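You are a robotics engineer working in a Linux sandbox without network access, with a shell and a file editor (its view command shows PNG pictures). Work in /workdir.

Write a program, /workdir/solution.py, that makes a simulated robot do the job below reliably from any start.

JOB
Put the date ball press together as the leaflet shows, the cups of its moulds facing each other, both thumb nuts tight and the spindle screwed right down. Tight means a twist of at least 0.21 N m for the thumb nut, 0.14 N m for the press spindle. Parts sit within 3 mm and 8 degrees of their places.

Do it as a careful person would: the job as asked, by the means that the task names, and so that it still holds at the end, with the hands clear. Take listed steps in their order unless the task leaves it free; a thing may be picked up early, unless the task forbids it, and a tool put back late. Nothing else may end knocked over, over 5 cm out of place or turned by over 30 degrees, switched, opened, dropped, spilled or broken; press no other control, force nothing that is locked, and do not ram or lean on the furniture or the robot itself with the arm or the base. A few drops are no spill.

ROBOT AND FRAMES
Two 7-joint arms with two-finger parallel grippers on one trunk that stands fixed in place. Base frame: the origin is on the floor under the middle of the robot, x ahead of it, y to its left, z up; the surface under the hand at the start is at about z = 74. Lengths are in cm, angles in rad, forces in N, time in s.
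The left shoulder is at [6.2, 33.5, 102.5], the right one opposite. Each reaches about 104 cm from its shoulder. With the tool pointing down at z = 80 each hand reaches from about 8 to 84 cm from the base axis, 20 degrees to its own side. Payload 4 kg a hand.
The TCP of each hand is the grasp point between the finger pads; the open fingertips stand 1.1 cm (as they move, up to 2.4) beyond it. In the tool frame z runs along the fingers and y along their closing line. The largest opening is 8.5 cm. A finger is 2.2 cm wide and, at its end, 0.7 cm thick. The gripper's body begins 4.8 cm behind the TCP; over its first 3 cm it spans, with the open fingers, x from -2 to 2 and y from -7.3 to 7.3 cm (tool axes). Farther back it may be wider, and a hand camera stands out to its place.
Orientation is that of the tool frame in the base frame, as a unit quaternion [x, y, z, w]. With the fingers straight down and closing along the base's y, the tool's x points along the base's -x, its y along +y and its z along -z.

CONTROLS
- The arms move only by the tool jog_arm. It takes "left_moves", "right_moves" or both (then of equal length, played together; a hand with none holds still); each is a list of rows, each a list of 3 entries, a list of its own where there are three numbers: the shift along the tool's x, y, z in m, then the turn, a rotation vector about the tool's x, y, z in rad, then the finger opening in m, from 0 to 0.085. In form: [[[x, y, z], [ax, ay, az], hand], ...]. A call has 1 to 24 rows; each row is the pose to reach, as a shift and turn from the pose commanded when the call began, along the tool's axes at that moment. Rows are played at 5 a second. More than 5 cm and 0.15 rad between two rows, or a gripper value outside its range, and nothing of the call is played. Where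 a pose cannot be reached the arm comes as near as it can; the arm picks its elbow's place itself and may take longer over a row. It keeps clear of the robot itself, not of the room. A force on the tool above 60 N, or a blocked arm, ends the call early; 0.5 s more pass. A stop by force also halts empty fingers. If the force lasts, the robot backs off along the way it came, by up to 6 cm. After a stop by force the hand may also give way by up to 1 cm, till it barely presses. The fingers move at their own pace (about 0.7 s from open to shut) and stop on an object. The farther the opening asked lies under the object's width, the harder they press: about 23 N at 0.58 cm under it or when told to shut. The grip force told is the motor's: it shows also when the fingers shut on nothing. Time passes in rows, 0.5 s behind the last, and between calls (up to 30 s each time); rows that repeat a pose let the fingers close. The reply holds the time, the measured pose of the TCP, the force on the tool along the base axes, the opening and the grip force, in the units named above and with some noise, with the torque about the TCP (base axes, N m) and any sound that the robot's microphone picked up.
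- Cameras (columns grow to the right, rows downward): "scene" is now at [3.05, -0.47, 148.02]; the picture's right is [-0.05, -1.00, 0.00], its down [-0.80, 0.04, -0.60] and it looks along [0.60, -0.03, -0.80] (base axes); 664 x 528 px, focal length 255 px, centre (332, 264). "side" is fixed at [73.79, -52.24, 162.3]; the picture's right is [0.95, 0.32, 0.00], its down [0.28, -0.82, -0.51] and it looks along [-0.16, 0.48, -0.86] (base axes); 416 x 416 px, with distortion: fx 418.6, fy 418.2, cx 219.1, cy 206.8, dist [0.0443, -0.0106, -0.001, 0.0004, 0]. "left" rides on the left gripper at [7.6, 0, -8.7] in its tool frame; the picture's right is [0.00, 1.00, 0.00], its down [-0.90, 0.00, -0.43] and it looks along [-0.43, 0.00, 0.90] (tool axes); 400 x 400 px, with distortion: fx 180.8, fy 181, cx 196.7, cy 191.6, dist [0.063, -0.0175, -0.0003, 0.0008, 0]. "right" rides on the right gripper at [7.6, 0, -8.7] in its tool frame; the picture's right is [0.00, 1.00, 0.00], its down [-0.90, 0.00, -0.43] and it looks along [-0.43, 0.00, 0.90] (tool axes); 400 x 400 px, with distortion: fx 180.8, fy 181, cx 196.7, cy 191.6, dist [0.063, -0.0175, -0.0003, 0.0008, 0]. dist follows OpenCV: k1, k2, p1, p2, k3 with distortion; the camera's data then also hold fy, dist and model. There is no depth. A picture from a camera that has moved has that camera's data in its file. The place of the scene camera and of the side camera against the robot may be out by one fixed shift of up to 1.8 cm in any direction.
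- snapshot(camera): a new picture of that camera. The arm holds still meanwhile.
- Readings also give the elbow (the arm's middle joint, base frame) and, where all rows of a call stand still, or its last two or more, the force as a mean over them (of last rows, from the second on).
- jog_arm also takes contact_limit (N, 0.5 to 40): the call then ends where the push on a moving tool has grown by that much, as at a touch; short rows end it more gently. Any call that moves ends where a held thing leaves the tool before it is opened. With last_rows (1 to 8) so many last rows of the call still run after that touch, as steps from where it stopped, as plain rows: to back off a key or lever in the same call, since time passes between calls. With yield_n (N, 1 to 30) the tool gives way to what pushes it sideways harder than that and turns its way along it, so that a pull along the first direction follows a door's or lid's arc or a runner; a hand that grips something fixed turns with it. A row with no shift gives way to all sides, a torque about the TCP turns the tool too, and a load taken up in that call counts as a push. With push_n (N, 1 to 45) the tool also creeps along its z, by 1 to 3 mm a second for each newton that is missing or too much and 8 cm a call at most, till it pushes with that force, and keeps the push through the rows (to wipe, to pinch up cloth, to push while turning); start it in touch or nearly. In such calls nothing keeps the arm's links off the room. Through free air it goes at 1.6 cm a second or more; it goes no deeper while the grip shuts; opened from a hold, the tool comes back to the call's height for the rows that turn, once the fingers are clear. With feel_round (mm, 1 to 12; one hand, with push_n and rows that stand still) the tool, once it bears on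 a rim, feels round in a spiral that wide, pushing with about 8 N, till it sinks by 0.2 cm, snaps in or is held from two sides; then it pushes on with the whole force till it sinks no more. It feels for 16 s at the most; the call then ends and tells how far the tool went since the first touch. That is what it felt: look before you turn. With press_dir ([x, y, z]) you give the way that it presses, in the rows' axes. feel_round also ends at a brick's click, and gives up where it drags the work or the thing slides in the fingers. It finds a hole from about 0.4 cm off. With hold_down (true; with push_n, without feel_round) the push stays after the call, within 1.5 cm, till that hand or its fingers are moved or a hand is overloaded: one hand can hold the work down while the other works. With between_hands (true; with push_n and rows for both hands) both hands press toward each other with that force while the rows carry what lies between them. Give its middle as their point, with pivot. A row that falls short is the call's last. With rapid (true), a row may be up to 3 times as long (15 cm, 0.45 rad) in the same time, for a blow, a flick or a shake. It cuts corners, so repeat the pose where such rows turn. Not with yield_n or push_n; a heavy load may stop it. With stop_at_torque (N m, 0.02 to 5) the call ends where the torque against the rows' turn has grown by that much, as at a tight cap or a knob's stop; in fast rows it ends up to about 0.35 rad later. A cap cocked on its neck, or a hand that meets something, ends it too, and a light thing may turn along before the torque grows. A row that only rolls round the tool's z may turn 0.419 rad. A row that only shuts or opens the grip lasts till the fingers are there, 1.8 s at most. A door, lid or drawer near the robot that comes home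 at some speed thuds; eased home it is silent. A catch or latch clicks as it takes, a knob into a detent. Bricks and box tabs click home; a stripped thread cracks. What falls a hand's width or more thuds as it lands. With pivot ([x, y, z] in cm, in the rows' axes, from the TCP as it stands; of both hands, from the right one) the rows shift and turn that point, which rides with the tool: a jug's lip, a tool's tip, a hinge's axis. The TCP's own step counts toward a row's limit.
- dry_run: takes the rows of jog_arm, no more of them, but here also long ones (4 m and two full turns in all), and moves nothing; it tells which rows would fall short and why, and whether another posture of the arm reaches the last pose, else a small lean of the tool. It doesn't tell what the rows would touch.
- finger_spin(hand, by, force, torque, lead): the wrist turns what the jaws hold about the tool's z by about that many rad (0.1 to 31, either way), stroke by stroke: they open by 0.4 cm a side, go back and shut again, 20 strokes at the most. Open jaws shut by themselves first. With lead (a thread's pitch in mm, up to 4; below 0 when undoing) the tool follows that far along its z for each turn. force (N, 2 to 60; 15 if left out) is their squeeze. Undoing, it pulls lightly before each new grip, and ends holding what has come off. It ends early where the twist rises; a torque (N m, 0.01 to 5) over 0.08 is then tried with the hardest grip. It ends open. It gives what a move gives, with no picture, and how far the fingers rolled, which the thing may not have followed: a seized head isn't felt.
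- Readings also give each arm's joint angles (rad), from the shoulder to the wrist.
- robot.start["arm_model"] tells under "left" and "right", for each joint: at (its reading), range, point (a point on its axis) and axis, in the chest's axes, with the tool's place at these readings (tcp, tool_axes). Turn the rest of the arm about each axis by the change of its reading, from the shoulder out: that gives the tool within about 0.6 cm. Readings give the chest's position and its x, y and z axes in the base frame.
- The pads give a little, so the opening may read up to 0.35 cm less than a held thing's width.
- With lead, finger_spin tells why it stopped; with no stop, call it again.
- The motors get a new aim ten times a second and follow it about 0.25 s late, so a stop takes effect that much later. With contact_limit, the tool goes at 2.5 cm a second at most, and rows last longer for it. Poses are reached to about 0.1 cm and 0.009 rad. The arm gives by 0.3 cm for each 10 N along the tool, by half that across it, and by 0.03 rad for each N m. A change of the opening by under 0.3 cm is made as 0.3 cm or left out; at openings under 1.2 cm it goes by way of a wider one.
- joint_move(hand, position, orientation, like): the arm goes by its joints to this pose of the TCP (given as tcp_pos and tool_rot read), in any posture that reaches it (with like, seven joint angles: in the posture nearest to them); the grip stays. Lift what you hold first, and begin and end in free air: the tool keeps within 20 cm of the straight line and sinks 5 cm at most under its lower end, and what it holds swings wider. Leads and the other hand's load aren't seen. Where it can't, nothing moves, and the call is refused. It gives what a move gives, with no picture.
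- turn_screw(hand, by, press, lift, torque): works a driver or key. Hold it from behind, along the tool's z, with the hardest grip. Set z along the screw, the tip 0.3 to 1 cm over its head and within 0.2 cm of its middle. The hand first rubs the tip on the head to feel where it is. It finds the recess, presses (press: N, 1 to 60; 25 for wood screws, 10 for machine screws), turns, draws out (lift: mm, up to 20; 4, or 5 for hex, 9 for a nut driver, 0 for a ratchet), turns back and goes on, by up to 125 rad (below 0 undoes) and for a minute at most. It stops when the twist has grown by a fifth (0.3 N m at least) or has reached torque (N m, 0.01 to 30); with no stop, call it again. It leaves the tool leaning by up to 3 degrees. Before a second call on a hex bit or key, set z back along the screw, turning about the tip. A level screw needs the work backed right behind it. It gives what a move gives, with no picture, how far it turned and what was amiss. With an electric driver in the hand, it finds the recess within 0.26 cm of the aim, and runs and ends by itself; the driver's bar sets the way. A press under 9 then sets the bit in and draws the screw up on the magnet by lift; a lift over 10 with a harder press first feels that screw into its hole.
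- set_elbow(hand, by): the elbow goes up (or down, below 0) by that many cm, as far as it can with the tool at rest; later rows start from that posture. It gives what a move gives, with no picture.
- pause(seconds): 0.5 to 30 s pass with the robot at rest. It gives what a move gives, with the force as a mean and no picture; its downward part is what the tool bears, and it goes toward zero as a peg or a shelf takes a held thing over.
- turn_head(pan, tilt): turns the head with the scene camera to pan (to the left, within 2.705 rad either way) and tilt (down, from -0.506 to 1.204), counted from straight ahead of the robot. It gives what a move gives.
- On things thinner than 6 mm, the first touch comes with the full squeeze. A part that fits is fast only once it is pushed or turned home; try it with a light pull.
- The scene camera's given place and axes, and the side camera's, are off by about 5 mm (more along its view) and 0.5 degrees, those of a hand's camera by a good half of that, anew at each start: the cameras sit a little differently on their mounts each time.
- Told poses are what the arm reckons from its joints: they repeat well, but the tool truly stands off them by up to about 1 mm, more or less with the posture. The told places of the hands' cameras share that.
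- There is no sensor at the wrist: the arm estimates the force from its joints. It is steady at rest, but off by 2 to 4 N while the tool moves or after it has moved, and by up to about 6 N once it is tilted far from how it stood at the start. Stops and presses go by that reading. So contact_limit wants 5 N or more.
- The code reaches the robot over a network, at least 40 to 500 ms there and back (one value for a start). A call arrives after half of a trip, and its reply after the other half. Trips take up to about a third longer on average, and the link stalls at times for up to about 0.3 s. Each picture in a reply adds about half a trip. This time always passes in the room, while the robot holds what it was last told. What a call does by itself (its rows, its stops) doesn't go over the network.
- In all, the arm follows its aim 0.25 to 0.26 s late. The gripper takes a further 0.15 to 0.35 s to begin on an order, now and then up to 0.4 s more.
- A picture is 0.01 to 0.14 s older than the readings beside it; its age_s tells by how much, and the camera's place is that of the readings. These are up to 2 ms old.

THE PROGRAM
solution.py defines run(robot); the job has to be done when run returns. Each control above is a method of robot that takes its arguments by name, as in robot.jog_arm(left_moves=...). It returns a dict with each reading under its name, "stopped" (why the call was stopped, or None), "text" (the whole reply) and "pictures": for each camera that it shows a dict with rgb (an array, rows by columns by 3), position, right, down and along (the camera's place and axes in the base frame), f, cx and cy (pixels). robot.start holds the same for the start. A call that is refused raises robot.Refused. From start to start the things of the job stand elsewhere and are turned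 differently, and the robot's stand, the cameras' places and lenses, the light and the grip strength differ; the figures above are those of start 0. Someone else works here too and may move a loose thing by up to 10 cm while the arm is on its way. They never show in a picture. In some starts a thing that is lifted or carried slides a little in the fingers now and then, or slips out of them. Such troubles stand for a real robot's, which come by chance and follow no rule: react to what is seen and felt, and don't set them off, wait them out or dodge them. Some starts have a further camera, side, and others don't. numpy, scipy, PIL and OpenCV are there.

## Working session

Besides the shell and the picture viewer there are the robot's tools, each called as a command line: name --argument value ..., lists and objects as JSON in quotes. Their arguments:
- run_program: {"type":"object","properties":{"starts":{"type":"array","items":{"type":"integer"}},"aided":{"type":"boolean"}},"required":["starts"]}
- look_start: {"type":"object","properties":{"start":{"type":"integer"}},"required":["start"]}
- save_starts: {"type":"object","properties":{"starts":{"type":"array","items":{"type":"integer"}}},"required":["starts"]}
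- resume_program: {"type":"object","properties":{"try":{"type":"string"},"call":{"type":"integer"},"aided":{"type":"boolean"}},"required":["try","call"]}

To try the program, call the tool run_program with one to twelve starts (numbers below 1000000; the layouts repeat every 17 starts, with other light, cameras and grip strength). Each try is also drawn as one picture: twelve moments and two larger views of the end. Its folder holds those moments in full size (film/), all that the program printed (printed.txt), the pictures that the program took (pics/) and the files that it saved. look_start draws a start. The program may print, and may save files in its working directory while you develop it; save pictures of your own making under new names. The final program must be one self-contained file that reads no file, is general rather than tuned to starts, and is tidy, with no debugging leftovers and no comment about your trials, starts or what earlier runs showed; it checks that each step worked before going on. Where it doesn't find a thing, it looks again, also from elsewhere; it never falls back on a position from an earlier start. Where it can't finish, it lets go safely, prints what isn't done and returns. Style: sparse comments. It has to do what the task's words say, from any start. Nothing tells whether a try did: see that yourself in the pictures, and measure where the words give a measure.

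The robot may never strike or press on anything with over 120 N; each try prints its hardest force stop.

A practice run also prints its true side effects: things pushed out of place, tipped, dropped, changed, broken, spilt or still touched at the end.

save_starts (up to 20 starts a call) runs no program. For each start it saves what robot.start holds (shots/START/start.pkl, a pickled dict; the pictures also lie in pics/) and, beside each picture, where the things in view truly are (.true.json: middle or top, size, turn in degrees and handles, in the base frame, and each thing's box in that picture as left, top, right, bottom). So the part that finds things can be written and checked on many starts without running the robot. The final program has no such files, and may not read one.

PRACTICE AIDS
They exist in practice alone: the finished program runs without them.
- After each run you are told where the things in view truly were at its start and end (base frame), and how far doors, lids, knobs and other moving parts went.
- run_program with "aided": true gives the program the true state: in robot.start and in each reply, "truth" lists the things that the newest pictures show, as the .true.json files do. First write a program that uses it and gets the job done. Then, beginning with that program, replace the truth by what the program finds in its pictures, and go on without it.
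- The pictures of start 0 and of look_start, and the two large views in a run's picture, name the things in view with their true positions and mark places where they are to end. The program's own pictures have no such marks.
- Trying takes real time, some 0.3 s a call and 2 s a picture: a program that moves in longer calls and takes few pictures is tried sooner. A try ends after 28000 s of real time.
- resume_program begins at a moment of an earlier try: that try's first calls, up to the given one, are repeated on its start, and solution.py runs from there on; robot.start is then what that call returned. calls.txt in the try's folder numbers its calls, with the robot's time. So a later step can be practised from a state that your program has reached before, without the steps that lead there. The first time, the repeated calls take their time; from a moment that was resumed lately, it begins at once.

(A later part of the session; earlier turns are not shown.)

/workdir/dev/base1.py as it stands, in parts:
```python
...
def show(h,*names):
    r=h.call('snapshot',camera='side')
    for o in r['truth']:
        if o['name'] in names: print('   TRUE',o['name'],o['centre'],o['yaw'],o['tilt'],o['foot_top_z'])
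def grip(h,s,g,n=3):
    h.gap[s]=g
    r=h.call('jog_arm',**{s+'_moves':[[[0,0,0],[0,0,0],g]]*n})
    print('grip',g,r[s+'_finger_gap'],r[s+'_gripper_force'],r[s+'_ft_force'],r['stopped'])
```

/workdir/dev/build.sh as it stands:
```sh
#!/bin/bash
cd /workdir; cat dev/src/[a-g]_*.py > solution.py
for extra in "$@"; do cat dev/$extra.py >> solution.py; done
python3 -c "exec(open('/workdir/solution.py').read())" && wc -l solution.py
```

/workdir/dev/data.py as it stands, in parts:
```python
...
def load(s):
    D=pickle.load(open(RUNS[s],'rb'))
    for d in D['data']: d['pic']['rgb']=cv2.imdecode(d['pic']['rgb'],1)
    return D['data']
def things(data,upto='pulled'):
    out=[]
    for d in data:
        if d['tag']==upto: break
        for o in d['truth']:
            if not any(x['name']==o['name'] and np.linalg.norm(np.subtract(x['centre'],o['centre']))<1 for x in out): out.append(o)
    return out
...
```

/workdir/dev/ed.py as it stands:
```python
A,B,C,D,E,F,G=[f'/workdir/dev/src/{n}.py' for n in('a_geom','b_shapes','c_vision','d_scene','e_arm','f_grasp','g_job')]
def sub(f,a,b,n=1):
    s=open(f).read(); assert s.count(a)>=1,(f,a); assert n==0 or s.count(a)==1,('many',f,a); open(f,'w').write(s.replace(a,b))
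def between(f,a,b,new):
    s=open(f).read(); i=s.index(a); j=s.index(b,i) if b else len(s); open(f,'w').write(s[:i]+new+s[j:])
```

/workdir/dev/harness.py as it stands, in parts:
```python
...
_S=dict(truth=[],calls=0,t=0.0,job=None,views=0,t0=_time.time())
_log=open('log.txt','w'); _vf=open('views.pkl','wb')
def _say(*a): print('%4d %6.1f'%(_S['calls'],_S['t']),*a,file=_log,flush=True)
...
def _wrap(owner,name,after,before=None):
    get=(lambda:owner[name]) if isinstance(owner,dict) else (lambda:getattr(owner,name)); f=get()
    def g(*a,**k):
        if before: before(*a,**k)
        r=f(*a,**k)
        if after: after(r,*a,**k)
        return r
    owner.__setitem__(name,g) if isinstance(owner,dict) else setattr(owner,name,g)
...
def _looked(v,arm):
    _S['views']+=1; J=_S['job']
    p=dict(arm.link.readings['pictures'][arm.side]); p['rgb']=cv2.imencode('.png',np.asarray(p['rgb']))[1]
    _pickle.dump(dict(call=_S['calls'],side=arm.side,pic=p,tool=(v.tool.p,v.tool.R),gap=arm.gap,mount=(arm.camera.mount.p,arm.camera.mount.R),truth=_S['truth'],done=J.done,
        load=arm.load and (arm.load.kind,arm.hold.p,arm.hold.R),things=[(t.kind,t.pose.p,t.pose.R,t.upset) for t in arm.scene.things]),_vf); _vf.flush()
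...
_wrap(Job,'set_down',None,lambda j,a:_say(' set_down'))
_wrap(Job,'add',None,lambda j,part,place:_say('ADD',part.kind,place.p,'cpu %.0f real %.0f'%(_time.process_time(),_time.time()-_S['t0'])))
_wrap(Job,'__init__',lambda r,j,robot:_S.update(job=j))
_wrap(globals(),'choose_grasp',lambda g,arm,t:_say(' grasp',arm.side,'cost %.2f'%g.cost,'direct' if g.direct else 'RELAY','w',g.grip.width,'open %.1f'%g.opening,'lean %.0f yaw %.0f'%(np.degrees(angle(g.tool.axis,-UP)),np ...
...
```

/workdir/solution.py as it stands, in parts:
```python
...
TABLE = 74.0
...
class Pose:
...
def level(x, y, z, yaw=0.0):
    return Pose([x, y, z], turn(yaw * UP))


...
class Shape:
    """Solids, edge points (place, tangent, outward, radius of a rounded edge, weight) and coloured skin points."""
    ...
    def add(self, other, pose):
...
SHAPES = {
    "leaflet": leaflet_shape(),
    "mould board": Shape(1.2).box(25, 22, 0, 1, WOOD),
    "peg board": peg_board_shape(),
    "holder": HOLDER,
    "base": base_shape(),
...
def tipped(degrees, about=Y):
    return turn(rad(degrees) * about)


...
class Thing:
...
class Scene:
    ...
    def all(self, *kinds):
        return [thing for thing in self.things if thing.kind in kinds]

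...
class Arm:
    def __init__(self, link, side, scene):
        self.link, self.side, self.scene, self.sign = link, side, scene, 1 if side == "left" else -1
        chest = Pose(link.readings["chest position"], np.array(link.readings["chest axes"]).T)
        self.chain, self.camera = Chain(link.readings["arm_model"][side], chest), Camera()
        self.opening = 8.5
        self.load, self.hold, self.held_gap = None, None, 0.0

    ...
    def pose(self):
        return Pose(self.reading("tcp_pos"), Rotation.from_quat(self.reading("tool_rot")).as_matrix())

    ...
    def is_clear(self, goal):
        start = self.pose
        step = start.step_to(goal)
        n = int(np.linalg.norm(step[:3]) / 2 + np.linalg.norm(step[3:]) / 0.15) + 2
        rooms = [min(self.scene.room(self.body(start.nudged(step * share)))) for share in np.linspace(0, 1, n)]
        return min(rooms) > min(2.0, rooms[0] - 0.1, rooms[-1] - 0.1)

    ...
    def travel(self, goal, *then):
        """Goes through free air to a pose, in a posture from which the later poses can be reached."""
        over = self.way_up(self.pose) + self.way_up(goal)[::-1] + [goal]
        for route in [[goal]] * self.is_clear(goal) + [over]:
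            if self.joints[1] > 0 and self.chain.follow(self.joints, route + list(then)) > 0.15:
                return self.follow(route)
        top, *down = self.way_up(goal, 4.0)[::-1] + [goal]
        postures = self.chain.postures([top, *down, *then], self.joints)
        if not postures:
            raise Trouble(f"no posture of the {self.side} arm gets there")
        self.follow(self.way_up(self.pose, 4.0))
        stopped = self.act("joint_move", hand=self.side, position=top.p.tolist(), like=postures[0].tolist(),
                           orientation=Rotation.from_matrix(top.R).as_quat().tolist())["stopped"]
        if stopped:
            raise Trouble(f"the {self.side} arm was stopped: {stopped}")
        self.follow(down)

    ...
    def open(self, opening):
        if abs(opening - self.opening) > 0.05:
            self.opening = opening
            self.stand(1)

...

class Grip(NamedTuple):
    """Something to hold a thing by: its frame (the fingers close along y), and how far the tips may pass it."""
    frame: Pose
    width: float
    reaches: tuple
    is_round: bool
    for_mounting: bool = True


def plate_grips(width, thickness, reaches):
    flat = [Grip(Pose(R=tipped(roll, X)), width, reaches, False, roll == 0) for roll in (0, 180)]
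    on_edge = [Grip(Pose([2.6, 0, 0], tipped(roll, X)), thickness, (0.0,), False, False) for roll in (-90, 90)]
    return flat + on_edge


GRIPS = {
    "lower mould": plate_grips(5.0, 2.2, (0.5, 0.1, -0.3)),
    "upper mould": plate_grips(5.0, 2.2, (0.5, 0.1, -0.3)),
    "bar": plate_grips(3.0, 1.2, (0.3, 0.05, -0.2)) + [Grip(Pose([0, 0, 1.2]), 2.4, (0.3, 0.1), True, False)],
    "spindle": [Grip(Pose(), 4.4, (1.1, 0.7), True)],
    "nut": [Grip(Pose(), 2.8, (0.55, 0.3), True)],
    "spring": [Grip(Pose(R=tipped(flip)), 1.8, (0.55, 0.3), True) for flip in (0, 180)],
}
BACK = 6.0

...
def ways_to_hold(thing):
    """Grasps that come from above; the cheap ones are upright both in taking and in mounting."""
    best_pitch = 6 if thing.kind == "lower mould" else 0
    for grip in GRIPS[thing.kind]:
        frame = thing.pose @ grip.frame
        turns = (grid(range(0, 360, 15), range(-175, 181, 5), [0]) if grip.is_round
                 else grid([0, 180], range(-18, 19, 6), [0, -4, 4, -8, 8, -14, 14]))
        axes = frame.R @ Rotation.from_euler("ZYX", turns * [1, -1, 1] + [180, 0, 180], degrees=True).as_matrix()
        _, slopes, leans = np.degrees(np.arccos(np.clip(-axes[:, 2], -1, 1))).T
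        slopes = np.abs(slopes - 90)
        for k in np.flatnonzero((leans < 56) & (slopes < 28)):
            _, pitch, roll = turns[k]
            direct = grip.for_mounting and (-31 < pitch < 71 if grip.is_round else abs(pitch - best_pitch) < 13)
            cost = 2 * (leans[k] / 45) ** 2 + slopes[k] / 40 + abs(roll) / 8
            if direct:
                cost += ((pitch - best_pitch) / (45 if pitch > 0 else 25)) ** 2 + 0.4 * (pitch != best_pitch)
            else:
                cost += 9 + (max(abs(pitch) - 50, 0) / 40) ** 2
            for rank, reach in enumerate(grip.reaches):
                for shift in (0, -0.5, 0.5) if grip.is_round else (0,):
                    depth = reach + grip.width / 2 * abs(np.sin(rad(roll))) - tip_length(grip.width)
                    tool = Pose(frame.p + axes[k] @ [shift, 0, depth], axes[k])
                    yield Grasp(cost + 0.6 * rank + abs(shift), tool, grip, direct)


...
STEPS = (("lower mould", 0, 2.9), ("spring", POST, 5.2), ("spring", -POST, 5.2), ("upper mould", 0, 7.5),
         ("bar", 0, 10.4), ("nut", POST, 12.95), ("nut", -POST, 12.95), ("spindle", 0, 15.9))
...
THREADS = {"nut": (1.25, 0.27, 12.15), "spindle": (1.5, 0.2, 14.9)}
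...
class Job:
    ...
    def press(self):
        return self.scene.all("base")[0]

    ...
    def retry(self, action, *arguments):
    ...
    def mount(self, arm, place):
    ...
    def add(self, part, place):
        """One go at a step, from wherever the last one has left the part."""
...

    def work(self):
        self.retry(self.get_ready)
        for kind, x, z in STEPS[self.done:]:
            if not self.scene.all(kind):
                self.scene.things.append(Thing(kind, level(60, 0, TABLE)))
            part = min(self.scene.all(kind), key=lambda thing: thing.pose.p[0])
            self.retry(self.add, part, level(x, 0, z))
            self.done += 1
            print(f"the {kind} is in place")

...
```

```bash
cd /workdir/dev; python3 - <<'X'
from ed import *
sub(E,"for route in [[goal]] * self.is_clear(goal) + [over]:","for route in ([goal], over) if self.is_clear(goal) else (over,):")
between(F,'class Grip(NamedTuple)','BACK = 6.0','''class Grip(NamedTuple):
    """Something to hold a thing by. The fingers close along the frame's y, or across its z if it is round."""
    frame: Pose
    width: float
    reaches: tuple  # how far the fingertips may go past the frame's origin, best first
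    is_round: bool
    pitches: tuple = ()  # the least, the best and the greatest pitch of the hand that allow mounting


def plate_grips(width, thickness, reaches, pitches):
    on_edge = [Grip(Pose([2.6, 0, 0], tipped(roll, X)), thickness, (0.0,), False) for roll in (-90, 90)]
    return [Grip(Pose(), width, reaches, False, pitches), Grip(Pose(R=tipped(180, X)), width, reaches, False)] + on_edge


GRIPS = {
    "lower mould": plate_grips(5.0, 2.2, (0.5, 0.1, -0.3), (3, 6, 6)),
    "upper mould": plate_grips(5.0, 2.2, (0.5, 0.1, -0.3), (-12, 0, 15)),
    "bar": plate_grips(3.0, 1.2, (0.3, 0.05, -0.2), (-12, 0, 18)) + [Grip(Pose([0, 0, 1.2]), 2.4, (0.3, 0.1), True)],
    "spindle": [Grip(Pose(), 4.4, (1.1, 0.7), True, (-30, 0, 70))],
    "nut": [Grip(Pose(), 2.8, (0.55, 0.3), True, (-30, 0, 70))],
    "spring": [Grip(Pose(R=tipped(flip)), 1.8, (0.55, 0.3), True, (-30, 0, 70)) for flip in (0, 180)],
}
''')
sub(F,'''    best_pitch = 6 if thing.kind == "lower mould" else 0
''','')
sub(F,'range(-18, 19, 6)','range(-18, 19, 3)')
sub(F,'''            direct = grip.for_mounting and (-31 < pitch < 71 if grip.is_round else abs(pitch - best_pitch) < 13)
''','''            direct = bool(grip.pitches) and grip.pitches[0] <= pitch <= grip.pitches[2]
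''')
sub(F,"((pitch - best_pitch) / (45 if pitch > 0 else 25)) ** 2 + 0.4 * (pitch != best_pitch)","(pitch / (45 if pitch > 0 else 25)) ** 2 + 0.4 * (pitch != grip.pitches[1])")
X
cat >> harness.py <<'E'
import traceback as _tb, os as _os
def print(*a,**k):
    if 'file' in k: k['file'].write(' '.join(map(str,a))+'\n'); k['file'].flush()
    else: _log.write('PRINT '+' '.join(map(str,a))+'\n'); _log.flush()
def _dump(j):
    th=lambda t:(t.kind,t.pose.p,t.pose.R,t.upset)
    _pickle.dump(dict(calls=_S['calls'],readings={k:v for k,v in j.link.readings.items() if k!='pictures'},things=[th(t) for t in j.scene.things],done=j.done,active=j.arms.index(j.active),
        arms=[dict(mount=(a.camera.mount.p,a.camera.mount.R),opening=a.opening,load=a.load and th(a.load),hold=a.hold and (a.hold.p,a.hold.R),held_gap=a.held_gap) for a in j.arms]),open('state_%d.pkl'%_S['calls'],'wb'))
_wrap(Job,'add',None,lambda j,*a:_dump(j)); _wrap(Job,'mount',None,lambda j,*a:(_dump(j),_say(' mount')))
_run=run
def run(robot):
    if 'arm_model' not in robot.start or robot.start.get('time',0)>0:
        st=_pickle.load(open(open('/workdir/dev/resume.txt').read().strip(),'rb')); _S['calls']=st['calls']
        robot.start={**st['readings'],**robot.start}
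        def mk(t):
            o=Thing(t[0],Pose(t[1],t[2])); o.upset=t[3]; return o
        def restore(r,j,robot):
            j.scene.things=[mk(t) for t in st['things']]; j.done=st['done']; j.active=j.arms[st['active']]
            for a,d in zip(j.arms,st['arms']):
                a.camera.mount=Pose(*d['mount']); a.opening=d['opening']; a.held_gap=d['held_gap']; a.load=d['load'] and mk(d['load']); a.hold=d['hold'] and Pose(*d['hold'])
            for kind,x,z in STEPS[:j.done]: j.press.shape=Shape().add(j.press.shape,Pose()).add(SHAPES[kind],level(x,0,THREADS[kind][2] if kind in THREADS else z))
        _wrap(Job,'__init__',restore); Job.get_ready=lambda j:None
    try: _run(robot)
    except Exception: _log.write(_tb.format_exc()); _log.flush(); __builtins__['print']('CRASH') if isinstance(__builtins__,dict) else __builtins__.print('CRASH')
    _say('END done',_S['job'].done,'cpu %.0f real %.0f'%(_time.process_time(),_time.time()-_S['t0']))
E
cd ..; python3 - <<'X'
import sys; sys.path.insert(0,'dev')
from ed import *
sub(G,'''            if not self.scene.all(kind):
                self.scene.things.append(Thing(kind, level(60, 0, TABLE)))
            part = min(self.scene.all(kind), key=lambda thing: thing.pose.p[0])
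            self.retry(self.add, part, level(x, 0, z))
''','''            self.retry(self.add, self.next_part(kind), level(x, 0, z))
''')
sub(G,'''    def work(self):
''','''    def next_part(self, kind):
        parts = [arm.load for arm in self.arms if arm.load] or self.scene.all(kind)
        if not parts:
            parts = [Thing(kind, level(60, 0, TABLE))]
            self.scene.things += parts
        return min(parts, key=lambda thing: thing.pose.p[0])

    def work(self):
''')
X
dev/build.sh harness; rm -f log.txt views.pkl; sed -i 's#python3 -c "exec#cd tmp; python3 -c "exec#; s#wc -l solution.py#wc -l ../solution.py#' dev/build.sh
```

```text
1657 solution.py
```

run_program --starts '[34,37,50]' --aided true

```text
start 34: the program ran to its end; ended at 1363 s after 532 calls; force stops 0; side effects: none; picture: runs/023_start34/film.png
truly, at the start (base frame, cm): press base middle [61.5, -7.7, 80.1], turned 156.0 degrees; lower mould middle [48.8, 25.6, 75.8], turned -47.0 degrees; upper mould middle [66.0, 25.4, 76.2], turned -92.0 degrees; bridge bar middle [74.2, 31.4, 76.1], turned -106.0 degrees; coil spring middle [57.8, -24.3, 76.2], turned -5.0 degrees; coil spring middle [71.7, -38.3, 76.2], turned -29.0 degrees; thumb nut middle [72.1, -23.5, 75.7], turned -24.0 degrees; thumb nut middle [67.3, -34.9, 75.7], turned 83.0 degrees; press spindle middle [60.0, -29.3, 78.3], turned 83.0 degrees; peg board middle [67.4, -30.3, 75.6], turned -97.0 degrees; mould board middle [65.7, 25.4, 74.5], turned -92.0 degrees
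truly, at the end (base frame, cm): press base middle [50.8, -21.3, 80.1], turned 151.0 degrees; lower mould middle [50.8, -21.4, 76.9], turned -29.0 degrees; upper mould middle [50.8, -21.3, 81.3], turned -29.0 degrees; bridge bar middle [50.7, -21.3, 84.9], turned -29.0 degrees; coil spring middle [44.0, -17.5, 79.2], turned -13.0 degrees; coil spring middle [55.6, -24.7, 78.9], turned 53.0 degrees; thumb nut middle [43.9, -34.1, 74.7], turned -157.0 degrees; thumb nut middle [44.0, -17.4, 86.5], turned -79.0 degrees; press spindle middle [60.7, -39.0, 78.3], turned 105.0 degrees; peg board middle [67.9, -37.1, 75.6], turned -75.0 degrees; mould board middle [65.7, 25.4, 74.5], turned -92.0 degrees

start 37: the program ran to its end; ended at 890 s after 398 calls; force stops 0; side effects: none; picture: runs/023_start37/film.png
truly, at the start (base frame, cm): press base middle [60.0, 0.2, 80.1], turned 111.0 degrees; lower mould middle [42.2, 24.9, 75.8], turned 156.0 degrees; upper mould middle [59.6, 26.0, 76.2], turned -88.0 degrees; bridge bar middle [73.8, 34.3, 75.8], turned -120.0 degrees; coil spring middle [74.1, -20.7, 74.9], turned 90.0 degrees; coil spring middle [66.4, -33.4, 75.2], turned -107.0 degrees; thumb nut middle [63.2, -14.7, 75.3], turned -101.0 degrees; thumb nut middle [56.2, -25.6, 75.7], turned 167.0 degrees; press spindle middle [48.4, -22.7, 77.5], turned -10.0 degrees; peg board middle [59.5, -24.0, 75.6], turned -90.0 degrees; mould board middle [59.3, 26.0, 74.5], turned -88.0 degrees
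truly, at the end (base frame, cm): press base middle [47.9, -0.6, 80.1], turned 161.0 degrees; lower mould middle [47.9, -0.6, 76.9], turned 161.0 degrees; upper mould middle [47.9, -0.7, 81.6], turned -19.0 degrees; bridge bar middle [47.9, -0.6, 84.9], turned 161.0 degrees; coil spring middle [56.1, -4.5, 79.2], turned -59.0 degrees; coil spring middle [40.4, 1.9, 79.2], turned -43.0 degrees; thumb nut middle [55.3, -3.1, 86.7], turned -101.0 degrees; thumb nut middle [40.5, 2.0, 85.9], turned 152.0 degrees; press spindle middle [48.4, -22.7, 77.5], turned -10.0 degrees; mould board middle [59.3, 26.0, 74.5], turned -88.0 degrees; peg board middle [59.5, -24.0, 75.6], turned -90.0 degrees

start 50: the program ran to its end; ended at 439 s after 220 calls; force stops 0; side effects: none; picture: runs/023_start50/film.png
truly, at the start (base frame, cm): press base middle [64.7, -4.4, 80.1], turned 72.0 degrees; lower mould middle [50.5, 21.4, 75.9], turned 73.0 degrees; upper mould middle [64.4, 22.2, 76.2], turned -90.0 degrees; bridge bar middle [78.0, 22.7, 75.8], turned -97.0 degrees; coil spring middle [74.5, -40.3, 74.9], turned -177.0 degrees; coil spring middle [76.7, -21.1, 76.2], turned -65.0 degrees; thumb nut middle [66.1, -26.3, 75.7], turned 32.0 degrees; thumb nut middle [68.5, -38.7, 75.3], turned -8.0 degrees; press spindle middle [57.1, -28.3, 78.3], turned 88.0 degrees; peg board middle [64.6, -28.6, 75.6], turned -92.0 degrees; mould board middle [64.1, 22.2, 74.5], turned -90.0 degrees
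truly, at the end (base frame, cm): press base middle [48.1, 0.3, 80.1], turned 2.0 degrees; lower mould middle [48.1, 0.2, 76.9], turned 2.0 degrees; upper mould middle [64.4, 22.2, 76.2], turned -90.0 degrees; bridge bar middle [78.0, 22.7, 75.8], turned -97.0 degrees; coil spring middle [55.8, 0.6, 79.2], turned -110.0 degrees; coil spring middle [76.7, -21.1, 76.2], turned -65.0 degrees; thumb nut middle [66.1, -26.3, 75.7], turned 32.0 degrees; thumb nut middle [68.5, -38.7, 75.3], turned -8.0 degrees; press spindle middle [57.1, -28.3, 78.3], turned 88.0 degrees; peg board middle [64.6, -28.6, 75.6], turned -92.0 degrees; mould board middle [64.1, 22.2, 74.5], turned -90.0 degrees
```

```bash
cd /workdir; cat > dev/show.sh <<'E'
#!/bin/bash
# show.sh run_folder [from_call] [to_call]
awk -v a=${2:-0} -v b=${3:-99999} '$1+0>0{c=$1} c>=a&&c<=b' /workdir/runs/$1/log.txt | grep -v -E "joint_move (left|right) \[|  search|^PRINT" | sed -E 's/ +/ /g; s/\[ /[/g; s/ \]/]/g; s/hand\): the force on the tool changed by as much as was asked/touch/' | cut -c1-${W:-170}
E
chmod +x dev/show.sh; dev/show.sh 023_start50 100; dev/show.sh 023_start37 115
```

```text
 100 196.3 again q0.98 lower mould [50.38 21.29 75.89] err [-0.12 -0.11 -0.01] t9/9 dyaw -0.1
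 104 204.8 took gap 4.99 force 29.5 [0.03 0. 1.59] pitch 5.9
 106 209.8 mount
 107 209.8 hold q0.94 [0.05 0.06 1.56] pitch 5.9 lower mould [50.33 21.28 94.95] err [-0.07 -0.12 -0.05] t9/9 dyaw -0.1
 107 209.8 way_in yaw 2 lean 6 short 0.0
 109 213.2 hold q0.94 [-0.01 0. 1.54] pitch 6.1 lower mould [47.87 9.18 89.69] err [-0.03 -0.12 -0.01] t0/0 dyaw -0.0
 111 215.7 hold q0.92 [-0.01 -0.03 1.54] pitch 6.0 lower mould [48.42 -8.86 89.71] err [-0.08 -0.06 0.01] t0/0 dyaw -0.4
 113 217.6 hold q0.93 [-0.01 -0.03 1.53] pitch 6.1 lower mould [48.08 0.23 88.34] err [-0.02 -0.07 0.04] t0/0 dyaw -0.4
 116 221.5 push_home base [48.02 0.18 80.14] err [-0.08 -0.12 0.04] t0/0 dyaw -0.3 off [-0.05 -0.04 11.25]
 119 236.1 jog_arm left [48.17 0.18 78.44] F [0.2, 1.4, -0.1] gap 4.99 [] touch
 119 236.1 pushed True [-0. -0.04 0.03]
 128 248.5 height 0.02 q0.95 lower mould [47.95 0.07 76.89] err [-0.15 -0.13 -0.01] t1/0 dyaw -0.2
 128 248.5 ADD spring [7.8 0. 5.2] cpu 35 real 208
 133 258.3 examine right spring [74.4 -40.35 74.88] err [-0.1 -0.05 -0.03] t90/90
 133 258.3 grasp right cost 4.31 direct w 1.8 open 3.4 lean 20 yaw 270 room [0.49 1.66]
 136 265.4 again q0.84 spring [74.46 -40.29 74.88] err [-0.04 0.01 -0.03] t90/90
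 142 276.1 took gap 1.84 force 29.8 [0.56 -0. 2.12] pitch 70.0
 144 280.9 mount
 145 280.9 hold q0.73 [0.04 0. 2.56] pitch 62.0 spring [74.45 -40.87 91.43] err [0.05 -0.57 -0.27] t82/90
 145 280.9 way_in yaw 262 lean 62 short 0.0
 147 284.6 hold q1.00 [-0.16 0. 2.76] pitch 62.0 spring [59.68 0.04 89.53] err [0.08 0.14 -0.87] t0/172
 149 286.4 hold q1.00 [-0.32 0. 3.] pitch 78.0 spring [51.83 1.24 89.3] err [0.13 0.34 -1.1] t16/172
 151 288.0 hold q0.94 [-0.4 -0. 3.28] pitch 78.0 spring [55.85 0.94 87.5] err [0.05 0.54 -1.3] t16/172
 154 292.4 push_home base [48. 0.14 80.16] err [-0.1 -0.16 0.06] t0/0 dyaw -0.3 off [-0.02 0.05 9.13]
 155 295.8 jog_arm right [55.37 -2.72 87.29] F [3.0, -3.2, -3.0] gap 1.79 [] touch
 156 306.2 jog_arm right feel [55.53 -1.84 85.53] F [4.3, -3.5, -2.5] gap 1.76 ['the right tool went since the first touch: [0.17, 0.88, -1.74]'] ht hand): it sank and be
 157 307.5 jog_arm right [55.55 -1.84 85.48] F [3.9, -3.4, -3.0] gap 1.76 [] touch
 158 310.6 jog_arm right feel [55.56 -1.72 84.94] F [3.2, -4.1, -2.9] gap 1.76 ['the right tool went since the first touch: [0.01, 0.11, -0.52]'] ht hand): it sank and be
 159 312.0 jog_arm right [55.56 -1.73 84.93] F [2.7, -4.5, -2.3] gap 1.76 [] touch
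 160 320.8 jog_arm right feel [55.59 -1.72 82.81] F [3.5, -5.2, -2.5] gap 1.76 ['the right tool went since the first touch: [0.03, 0.01, -2.12]'] ht hand): it sank and be
 160 320.8 pushed False [0.22 1. 2.53]
 161 323.2 TROUBLE the spring did not go on (q0.78)
 161 323.2 ADD spring [7.8 0. 5.2] cpu 39 real 296
 166 332.4 examine left base [47.99 0.12 80.15] err [-0.11 -0.18 0.05] t0/0 dyaw -0.2
 167 337.3 mount
 168 337.3 hold q0.90 [-0.64 -0. 3.56] pitch 90.0 spring [36.3 -42.49 98.52] err [0.6 -1.09 -1.38] t90/105
 168 337.3 way_in yaw 62 lean 90 short 0.4
 169 339.0 TROUBLE joint_move was refused: it found no way there; nothing moved (q0.90)
 169 339.0 set_down
 173 349.7 ADD spring [7.8 0. 5.2] cpu 40 real 325
 178 356.1 examine right spring [37.32 -38.89 75.2] err [-0.08 0.01 0.] t0/180
 178 356.1 grasp right cost 0.00 direct w 1.8 open 3.4 lean 0 yaw 330 room [0.76 3.]
 181 360.7 again q0.60 spring [37.32 -38.87 75.2] err [-0.08 0.03 0.] t0/180
 184 368.0 took gap 1.79 force 30.0 [0.03 -0. 1.95] pitch 0.3
 186 371.5 jog_arm right [37.33 -38.92 85.56] F [-0.1, -0.7, -0.1] gap 0.0 [] stopped in row 4 (right hand): the held thing left the tool
 186 371.5 TROUBLE the spring slipped out of the fingers (q0.60)
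 186 371.5 ADD spring [7.8 0. 5.2] cpu 42 real 342
 191 376.7 examine right spring [37.16 -38.87 75.2] err [-0.24 0.03 -1.5] t0/180
 191 376.7 grasp right cost 0.00 direct w 1.8 open 3.4 lean 0 yaw 330 room [0.76 3.]
 194 381.7 again q0.55 spring [37.3 -39.03 75.2] err [-0.1 -0.13 -1.5] t0/180
 198 390.4 took gap 1.79 force 29.8 [0.06 0. 1.93] pitch 0.1
 200 395.4 mount
 201 395.4 hold q0.92 [-0.06 -0. 2.41] pitch 8.1 spring [37.35 -38.99 93.73] err [0.25 -0.09 -0.47] t8/180
 201 395.4 way_in yaw 322 lean 8 short 0.4
 203 399.5 hold q1.00 [-0.74 0. 2.81] pitch 24.1 spring [58.72 3.12 89.28] err [0.62 -0.48 -1.02] t16/172
 207 404.2 hold q0.93 [-0.1 0. 2.57] pitch 8.1 spring [53.36 -2.79 89.58] err [0.16 -0.09 -0.72] t0/172
 209 405.8 hold q1.00 [-0.3 -0. 2.57] pitch 16.1 spring [55.96 0.22 88.14] err [0.26 -0.18 -0.76] t8/172
 210 407.6 push_home base [48.05 0.27 80.16] err [-0.05 -0.03 0.06] t0/0 dyaw -0.1 off [0.02 0.03 8.73]
 211 410.3 jog_arm right [56.15 0.25 89.5] F [0.5, -2.2, 0.2] gap 1.79 [] touch
 212 419.5 jog_arm right feel [56.33 0.07 86.82] F [0.1, -1.3, 1.4] gap 1.76 ['the right tool went since the first touch: [0.17, -0.19, -2.68]'] ht hand): it sank and bea
 213 420.9 jog_arm right [56.35 0.05 86.8] F [0.0, -1.5, 1.2] gap 1.76 [] touch
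 214 429.1 jog_arm right feel [56.36 0.16 80.98] F [-1.2, -1.8, 0.6] gap 1.76 ['the right tool went since the first touch: [-0.12, 0.04, -4.31]'] ht hand): it sank and be
 214 429.1 pushed True [0.18 -0.1 -1.19]
 217 433.3 TROUBLE the right camera cannot be brought there (q0.89)
 217 433.3 ADD spring [7.8 0. 5.2] cpu 44 real 412
 217 433.3 TROUBLE the right camera cannot be brought there (q0.89)
 217 433.3 ADD spring [7.8 0. 5.2] cpu 44 real 412
 217 433.3 TROUBLE the right camera cannot be brought there (q0.89)
 217 433.3 ADD spring [7.8 0. 5.2] cpu 44 real 412
 217 433.3 TROUBLE the right camera cannot be brought there (q0.89)
 217 433.3 ADD spring [7.8 0. 5.2] cpu 44 real 412
 217 433.3 TROUBLE the right camera cannot be brought there (q0.89)
 217 433.3 ADD spring [7.8 0. 5.2] cpu 44 real 412
 217 433.3 TROUBLE the right camera cannot be brought there (q0.89)
 219 438.8 END done 1 cpu 44 real 415
 115 212.6 hold q0.98 [-0.07 0.02 1.59] pitch 5.7 lower mould [45.04 -9.09 89.61] err [0.04 0.01 0.01] t0/1 dyaw 0.0
 117 214.4 hold q0.96 [-0.03 0.02 1.55] pitch 5.8 lower mould [47.95 -0.48 88.23] err [0.05 0.02 0.03] t0/1 dyaw 0.0
 117 214.4 push_home base [47.91 -0.5 80.13] err [0.01 0. 0.03] t0/0 dyaw 0.1 off [0.03 0.01 11.34]
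 120 229.2 jog_arm left [48.09 -0.59 78.54] F [1.4, -0.5, -0.1] gap 5.02 [] touch
 120 229.2 pushed True [0.06 -0.04 0.11]
 129 241.3 height 0.03 q0.96 lower mould [47.95 -0.54 76.89] err [0.05 0.06 -0.01] t0/0 dyaw -0.0
 129 241.3 ADD spring [7.8 0. 5.2] cpu 35 real 202
 134 251.1 examine right spring [66.5 -33.45 75.2] err [0.1 -0.05 0.] t0/0
 134 251.1 grasp right cost 0.50 direct w 1.8 open 3.4 lean 0 yaw 270 room [0.3 3.]
 137 257.8 again q0.63 spring [66.5 -33.51 75.2] err [0.1 -0.11 0.] t0/0
 143 268.2 took gap 1.85 force 34.6 [0.51 -0. 1.94] pitch 0.2
 145 273.1 jog_arm right [66.52 -34.05 96.08] F [-0.4, 1.5, -0.5] gap 0.0 [] stopped in row 11 (right hand): the held thing left the tool
 145 273.1 SOUND heard: thud
 145 273.1 TROUBLE the spring slipped out of the fingers (q0.63)
 145 273.1 ADD spring [7.8 0. 5.2] cpu 38 real 227
 154 284.1 examine right spring [67.92 -41.53 74.88] err [0.02 -0.03 -0.03] t90/90
 154 284.1 grasp right cost 4.31 direct w 1.8 open 3.4 lean 20 yaw 288 room [0.49 3.]
 157 290.0 again q0.64 spring [67.94 -41.59 74.88] err [0.04 -0.09 -0.03] t90/90
 160 297.2 took gap 1.85 force 34.9 [0.46 -0. 2.15] pitch 70.1
 162 302.2 mount
 163 302.2 hold q0.77 [0.06 -0. 2.59] pitch 66.1 spring [68.09 -42.19 93.61] err [0.19 -0.59 -0.29] t86/90
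 163 302.2 way_in yaw 281 lean 66 short 0.4
 168 310.9 hold q0.87 [-0.14 -0. 2.87] pitch 70.1 spring [44.41 2.98 89.44] err [-0.09 0.38 -0.96] t4/4
 172 315.4 hold q0.87 [0.02 -0. 2.71] pitch 70.1 spring [36.58 1.47 89.65] err [-0.12 0.37 -0.75] t4/4
 174 317.0 hold q0.86 [-0.34 -0. 3.07] pitch 66.1 spring [40.56 2.41 87.7] err [-0.14 0.61 -1.2] t0/4
 177 320.8 push_home base [47.96 -0.63 80.15] err [0.06 -0.13 0.05] t0/0 dyaw -0.0 off [-0.03 0.02 8.76]
 178 323.8 jog_arm right [41.08 -0.75 87.9] F [-6.5, 2.4, 0.5] gap 1.82 [] touch
 179 330.4 jog_arm right feel [40.93 -0.31 85.29] F [-8.0, 0.5, -0.6] gap 1.82 ['the right tool went since the first touch: [-0.12, 0.43, -2.61]'] ht hand): it sank and b
 180 331.6 jog_arm right [40.94 -0.32 85.29] F [-7.9, 0.9, -0.2] gap 1.82 [] touch
 181 339.3 jog_arm right feel [40.83 -0.03 79.89] F [-7.2, 0.8, 1.1] gap 1.82 ['the right tool went since the first touch: [-0.13, 0.27, -5.35]'] ht hand): it sank and be
 181 339.3 pushed True [-0.25 0.68 -1.27]
 190 352.1 height -0.08 q0.71 spring [40.59 1.91 79.11] err [0.19 -0.09 -0.09] t0/0
 190 352.1 ADD spring [-7.8 0. 5.2] cpu 42 real 313
 197 362.6 examine right spring [74.25 -20.75 74.88] err [0.15 -0.05 -0.03] t90/90
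 197 362.6 grasp right cost 4.31 direct w 1.8 open 3.4 lean 20 yaw 360 room [0.49 3.]
 200 368.0 again q0.55 spring [74.03 -20.65 74.88] err [-0.07 0.05 -0.03] t90/90
 205 377.4 took gap 1.85 force 35.2 [0.49 0. 2.14] pitch 70.0
 207 382.3 mount
 208 382.3 hold q0.86 [0.05 0. 2.58] pitch 62.0 spring [74.59 -20.64 93.59] err [0.49 0.06 -0.31] t82/91
 208 382.3 way_in yaw 301 lean 62 short 0.0
 210 386.4 hold q0.97 [-0.59 -0. 3.06] pitch 70.0 spring [58.78 -1.01 88.99] err [-0.22 0.29 -1.41] t8/172
 214 390.9 hold q0.90 [-0.47 -0. 3.3] pitch 70.0 spring [51.73 -4.92 88.93] err [-0.37 0.58 -1.37] t8/172
 216 392.4 hold q0.90 [-0.59 0. 3.54] pitch 66.0 spring [55.07 -2.73 87.29] err [-0.43 0.67 -1.61] t4/172
 219 396.5 push_home base [48. -0.6 80.15] err [0.1 -0.1 0.05] t0/0 dyaw 0.1 off [0.01 -0.06 9.04]
 220 400.0 jog_arm right [56.9 -5.71 87.97] F [-6.4, -1.4, -1.8] gap 1.82 [] touch
 221 407.7 jog_arm right feel [57.25 -5.91 85.4] F [-6.6, -0.3, -1.2] gap 1.82 ['the right tool went since the first touch: [0.36, -0.25, -2.61]'] ht hand): it sank and b
 222 409.1 jog_arm right [57.25 -5.93 85.4] F [-7.3, -0.2, -1.2] gap 1.82 [] touch
 223 415.7 jog_arm right feel [57.2 -6.21 79.96] F [-7.5, 0.5, -0.5] gap 1.82 ['the right tool went since the first touch: [-0.08, -0.23, -5.4]'] ht hand): it sank and be
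 223 415.7 pushed True [0.28 -0.53 -1.22]
 233 429.2 height -0.76 q0.26 spring [55.33 -3.18 78.42] err [-0.77 1.22 -0.78] t0/180
 233 429.2 ADD upper mould [0. 0. 7.5] cpu 45 real 391
 238 437.8 examine left upper mould [59.63 25.95 76.25] err [0.03 -0.05 0.05] t0/0 dyaw 0.3
 238 437.8 grasp left cost 0.00 direct w 5.0 open 6.6 lean 0 yaw 92 room [1. 3.]
 241 443.5 again q0.96 upper mould [59.68 25.96 76.23] err [0.08 -0.04 0.03] t0/0 dyaw 0.3
 247 454.6 took gap 5.02 force 34.5 [-0.02 0. 1.6] pitch 0.1
 249 459.5 mount
 250 459.5 hold q0.89 [-0.03 -0.04 1.63] pitch 0.1 upper mould [59.79 25.91 94.23] err [0.09 0.01 -0.07] t0/0 dyaw 0.3
 250 459.5 way_in yaw 161 lean 0 short 0.0
 252 462.9 hold q0.86 [0. -0.06 1.99] pitch 0.8 upper mould [45.05 -9.07 89.42] err [0.05 0.03 0.12] t1/0 dyaw -0.2
 256 468.1 hold q0.93 [-0.02 -0.06 2.11] pitch 0.1 upper mould [50.88 7.92 89.37] err [-0.02 0.02 -0.03] t0/0 dyaw -0.4
 258 469.9 hold q0.95 [-0.03 -0.07 2.1] pitch 0.2 upper mould [48. -0.64 87.82] err [-0. 0.06 -0.08] t0/0 dyaw -0.4
 261 473.7 push_home base [47.92 -0.57 80.13] err [0.02 -0.07 0.03] t0/0 dyaw -0.1 off [-0.04 0.03 6.69]
 263 482.6 jog_arm left [47.87 -0.59 83.56] F [0.2, 0.6, -1.0] gap 5.02 [] touch
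 263 482.6 pushed True [-0.05 0.05 -0.02]
 270 491.4 height -0.04 q0.83 upper mould [47.91 -0.54 81.57] err [0.01 0.06 -0.03] t1/0 dyaw -0.2
 270 491.4 ADD bar [0. 0. 10.4] cpu 47 real 451
 274 497.6 examine left bar [73.84 34.33 75.98] err [0.04 0.03 0.18] t4/7 dyaw 0.0
 274 497.6 grasp left cost 0.09 direct w 3.0 open 4.6 lean 4 yaw 60 room [0.54 3.]
 277 502.3 TROUBLE the bar is no longer where it was (q0.03)
 277 502.3 ADD bar [0. 0. 10.4] cpu 48 real 459
 286 512.6 examine left bar [83.35 35.11 75.12] err [0.15 0.01 0.02] t0/0 dyaw 0.5
 286 512.6 grasp left cost 2.59 direct w 3.0 open 4.6 lean 13 yaw 65 room [0.47 3.]
 289 517.6 again q0.82 bar [83.3 35.16 75.12] err [0.1 0.06 0.02] t1/0 dyaw 0.4
 294 527.2 took gap 3.04 force 35.1 [0.01 0. 2.44] pitch 12.3
 296 530.6 mount
 297 530.6 hold q0.73 [-0.03 -0.04 2.41] pitch 12.2 bar [83.34 35.18 76.63] err [0.04 0.08 0.03] t4/0 dyaw 0.2
 297 530.6 way_in yaw 340 lean 12 short 0.0
 299 534.6 hold q0.57 [0.03 -0.01 2.47] pitch 11.8 bar [51.01 7.93 89.7] err [0.11 -0.07 0.] t0/4 dyaw -0.5
 301 537.0 hold q0.58 [-0.03 0.01 2.45] pitch 11.6 bar [44.91 -8.86 89.51] err [0.11 -0.06 0.01] t1/4 dyaw 0.1
 303 538.8 hold q0.63 [0.09 0.01 2.42] pitch 13.8 bar [47.87 -0.35 88.14] err [0.07 0.05 0.04] t2/4 dyaw 0.2
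 306 542.7 push_home base [47.9 -0.54 80.12] err [0. -0.04 0.02] t0/0 dyaw -0.1 off [0.07 0.05 3.26]
 307 547.1 jog_arm left [47.49 -0.38 86.85] F [0.2, 0.2, -2.0] gap 3.04 [] touch
 307 547.1 pushed True [0.05 0. 0.1]
 314 556.5 height 0.19 q0.57 bar [47.98 -0.57 85.05] err [-0.02 -0.07 0.15] t1/0 dyaw -0.1
 314 556.5 ADD nut [7.8 0. 12.95] cpu 51 real 515
 319 565.9 examine right nut [56.28 -25.59 75.65] err [0.08 0.01 -0.05] t0/0
 319 565.9 grasp right cost 0.00 direct w 2.8 open 4.4 lean 0 yaw 341 room [0.59 3.]
 322 571.0 again q0.81 nut [56.32 -25.61 75.65] err [0.12 -0.01 -0.05] t0/0
 327 580.5 took gap 2.77 force 35.3 [0.02 0. 1.85] pitch 0.2
 329 585.4 mount
 330 585.4 hold q0.82 [-0.15 -0. 2.05] pitch 1.4 nut [56.55 -25.65 93.54] err [0.25 -0.05 -0.36] t1/1
 330 585.4 way_in yaw 341 lean 1 short 0.0
 332 588.8 hold q0.83 [-0. 0. 1.85] pitch 2.1 nut [41.78 5.96 89.38] err [0.08 -0.04 -0.12] t3/1
 334 590.6 hold q0.83 [-0.18 0.02 2.04] pitch 1.5 nut [39.15 -1.73 89.32] err [0.25 -0.13 -0.28] t3/2
 336 592.1 hold q0.86 [-0.19 0.03 2.03] pitch 1.8 nut [40.59 2.11 87.83] err [0.29 -0.09 -0.27] t3/1
 337 593.7 push_home base [48.01 -0.59 80.15] err [0.11 -0.09 0.05] t0/0 dyaw -0.1 off [0.03 -0.01 1.22]
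 338 596.3 jog_arm right [40.47 1.99 88.72] F [0.9, 0.8, 1.2] gap 2.77 [] touch
 339 604.9 jog_arm right feel [40.45 2.01 88.61] F [0.1, 0.2, 0.0] gap 2.67 ['the right tool went since the first touch: [-0.04, 0.03, -0.08]'] ht hand): it sank and bear
 339 604.9 pushed True [0.05 -0. -0.36]
 346 613.8 height -0.08 q0.80 nut [40.54 1.9 86.62] err [0.04 -0.1 -0.08] t2/0
 355 696.0 finger_spin right [40.55 1.98 88.39] F [-1.3, 0.4, -1.2] gap 3.99 ['fingers rolled: 17.977'] 
 356 755.3 finger_spin right [40.48 1.99 88.26] F [-0.1, 0.5, 0.0] gap 3.93 ['fingers rolled: 12.566'] 
 357 808.6 finger_spin right [40.51 1.97 88.23] F [-0.2, -0.9, -1.6] gap 3.93 ['fingers rolled: 7.47'] the twist at the wrist rose to the torque asked for
 358 820.3 finger_spin right [40.49 1.98 88.24] F [-1.5, 0.6, -1.4] gap 3.93 ['fingers rolled: 0.017'] the twist at the wrist rose to the torque asked for
 365 829.7 height 0.01 q0.76 nut [40.54 1.91 85.91] err [0.04 -0.09 0.01] t2/0
 365 829.7 ADD nut [-7.8 0. 12.95] cpu 55 real 945
 369 835.9 examine right nut [63.28 -14.77 75.32] err [0.08 -0.07 0.02] t58/54
 369 835.9 grasp right cost 1.57 direct w 2.8 open 4.4 lean 23 yaw 276 room [0.42 1.31]
 372 842.7 again q0.71 nut [63.28 -14.84 75.31] err [0.08 -0.14 0.01] t58/54
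 378 853.3 took gap 2.77 force 34.4 [-0.09 0. 1.83] pitch 35.0
 380 858.2 mount
 381 858.2 hold q0.82 [-0.23 0.09 2.04] pitch 30.0 nut [63.33 -15.01 94.15] err [0.13 -0.31 -0.15] t53/53
 381 858.2 way_in yaw 281 lean 30 short 0.0
 383 861.0 hold q0.82 [-0.46 0.09 2.22] pitch 46.0 nut [59.33 -2.74 89.08] err [0.13 -0.24 -0.62] t16/2
 387 865.5 hold q0.77 [-0.29 0.11 2.01] pitch 45.0 nut [51.4 -4.13 89.35] err [0.1 -0.23 -0.35] t15/2
 389 867.1 hold q0.85 [-0.19 0.09 1.81] pitch 43.5 nut [55.42 -3.35 88.02] err [0.12 -0.25 -0.08] t14/2
 392 871.3 push_home base [47.93 -0.59 80.16] err [0.03 -0.09 0.06] t0/0 dyaw -0.1 off [0.01 -0.04 1.18]
 393 873.5 jog_arm right [55.5 -4.27 88.66] F [-5.5, 3.0, -1.3] gap 2.64 [] touch
 394 882.2 jog_arm right feel [55.49 -4.45 88.17] F [-3.5, 2.5, -1.1] gap 2.61 ['the right tool went since the first touch: [0.0, -0.21, -0.49]'] ht hand): it sank and be
 394 882.2 pushed True [0.07 -0.21 -0.24]
 397 886.5 TROUBLE the right camera cannot be brought there (q0.76)
 397 886.5 ADD nut [-7.8 0. 12.95] cpu 58 real 1023
 397 886.5 TROUBLE the right camera cannot be brought there (q0.76)
 397 886.5 ADD nut [-7.8 0. 12.95] cpu 58 real 1023
 397 886.5 TROUBLE the right camera cannot be brought there (q0.76)
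 397 886.5 ADD nut [-7.8 0. 12.95] cpu 58 real 1023
 397 886.5 TROUBLE the right camera cannot be brought there (q0.76)
 397 886.5 ADD nut [-7.8 0. 12.95] cpu 58 real 1023
 397 886.5 TROUBLE the right camera cannot be brought there (q0.76)
 397 886.5 ADD nut [-7.8 0. 12.95] cpu 58 real 1023
 397 886.5 TROUBLE the right camera cannot be brought there (q0.76)
 397 886.5 ADD nut [-7.8 0. 12.95] cpu 58 real 1023
 397 886.5 TROUBLE the right camera cannot be brought there (q0.76)
 397 886.5 ADD nut [-7.8 0. 12.95] cpu 58 real 1023
 397 886.5 TROUBLE the right camera cannot be brought there (q0.76)
 397 886.5 ADD nut [-7.8 0. 12.95] cpu 58 real 1023
 397 886.5 TROUBLE the right camera cannot be brought there (q0.76)
 398 890.1 END done 6 cpu 58 real 1025
```

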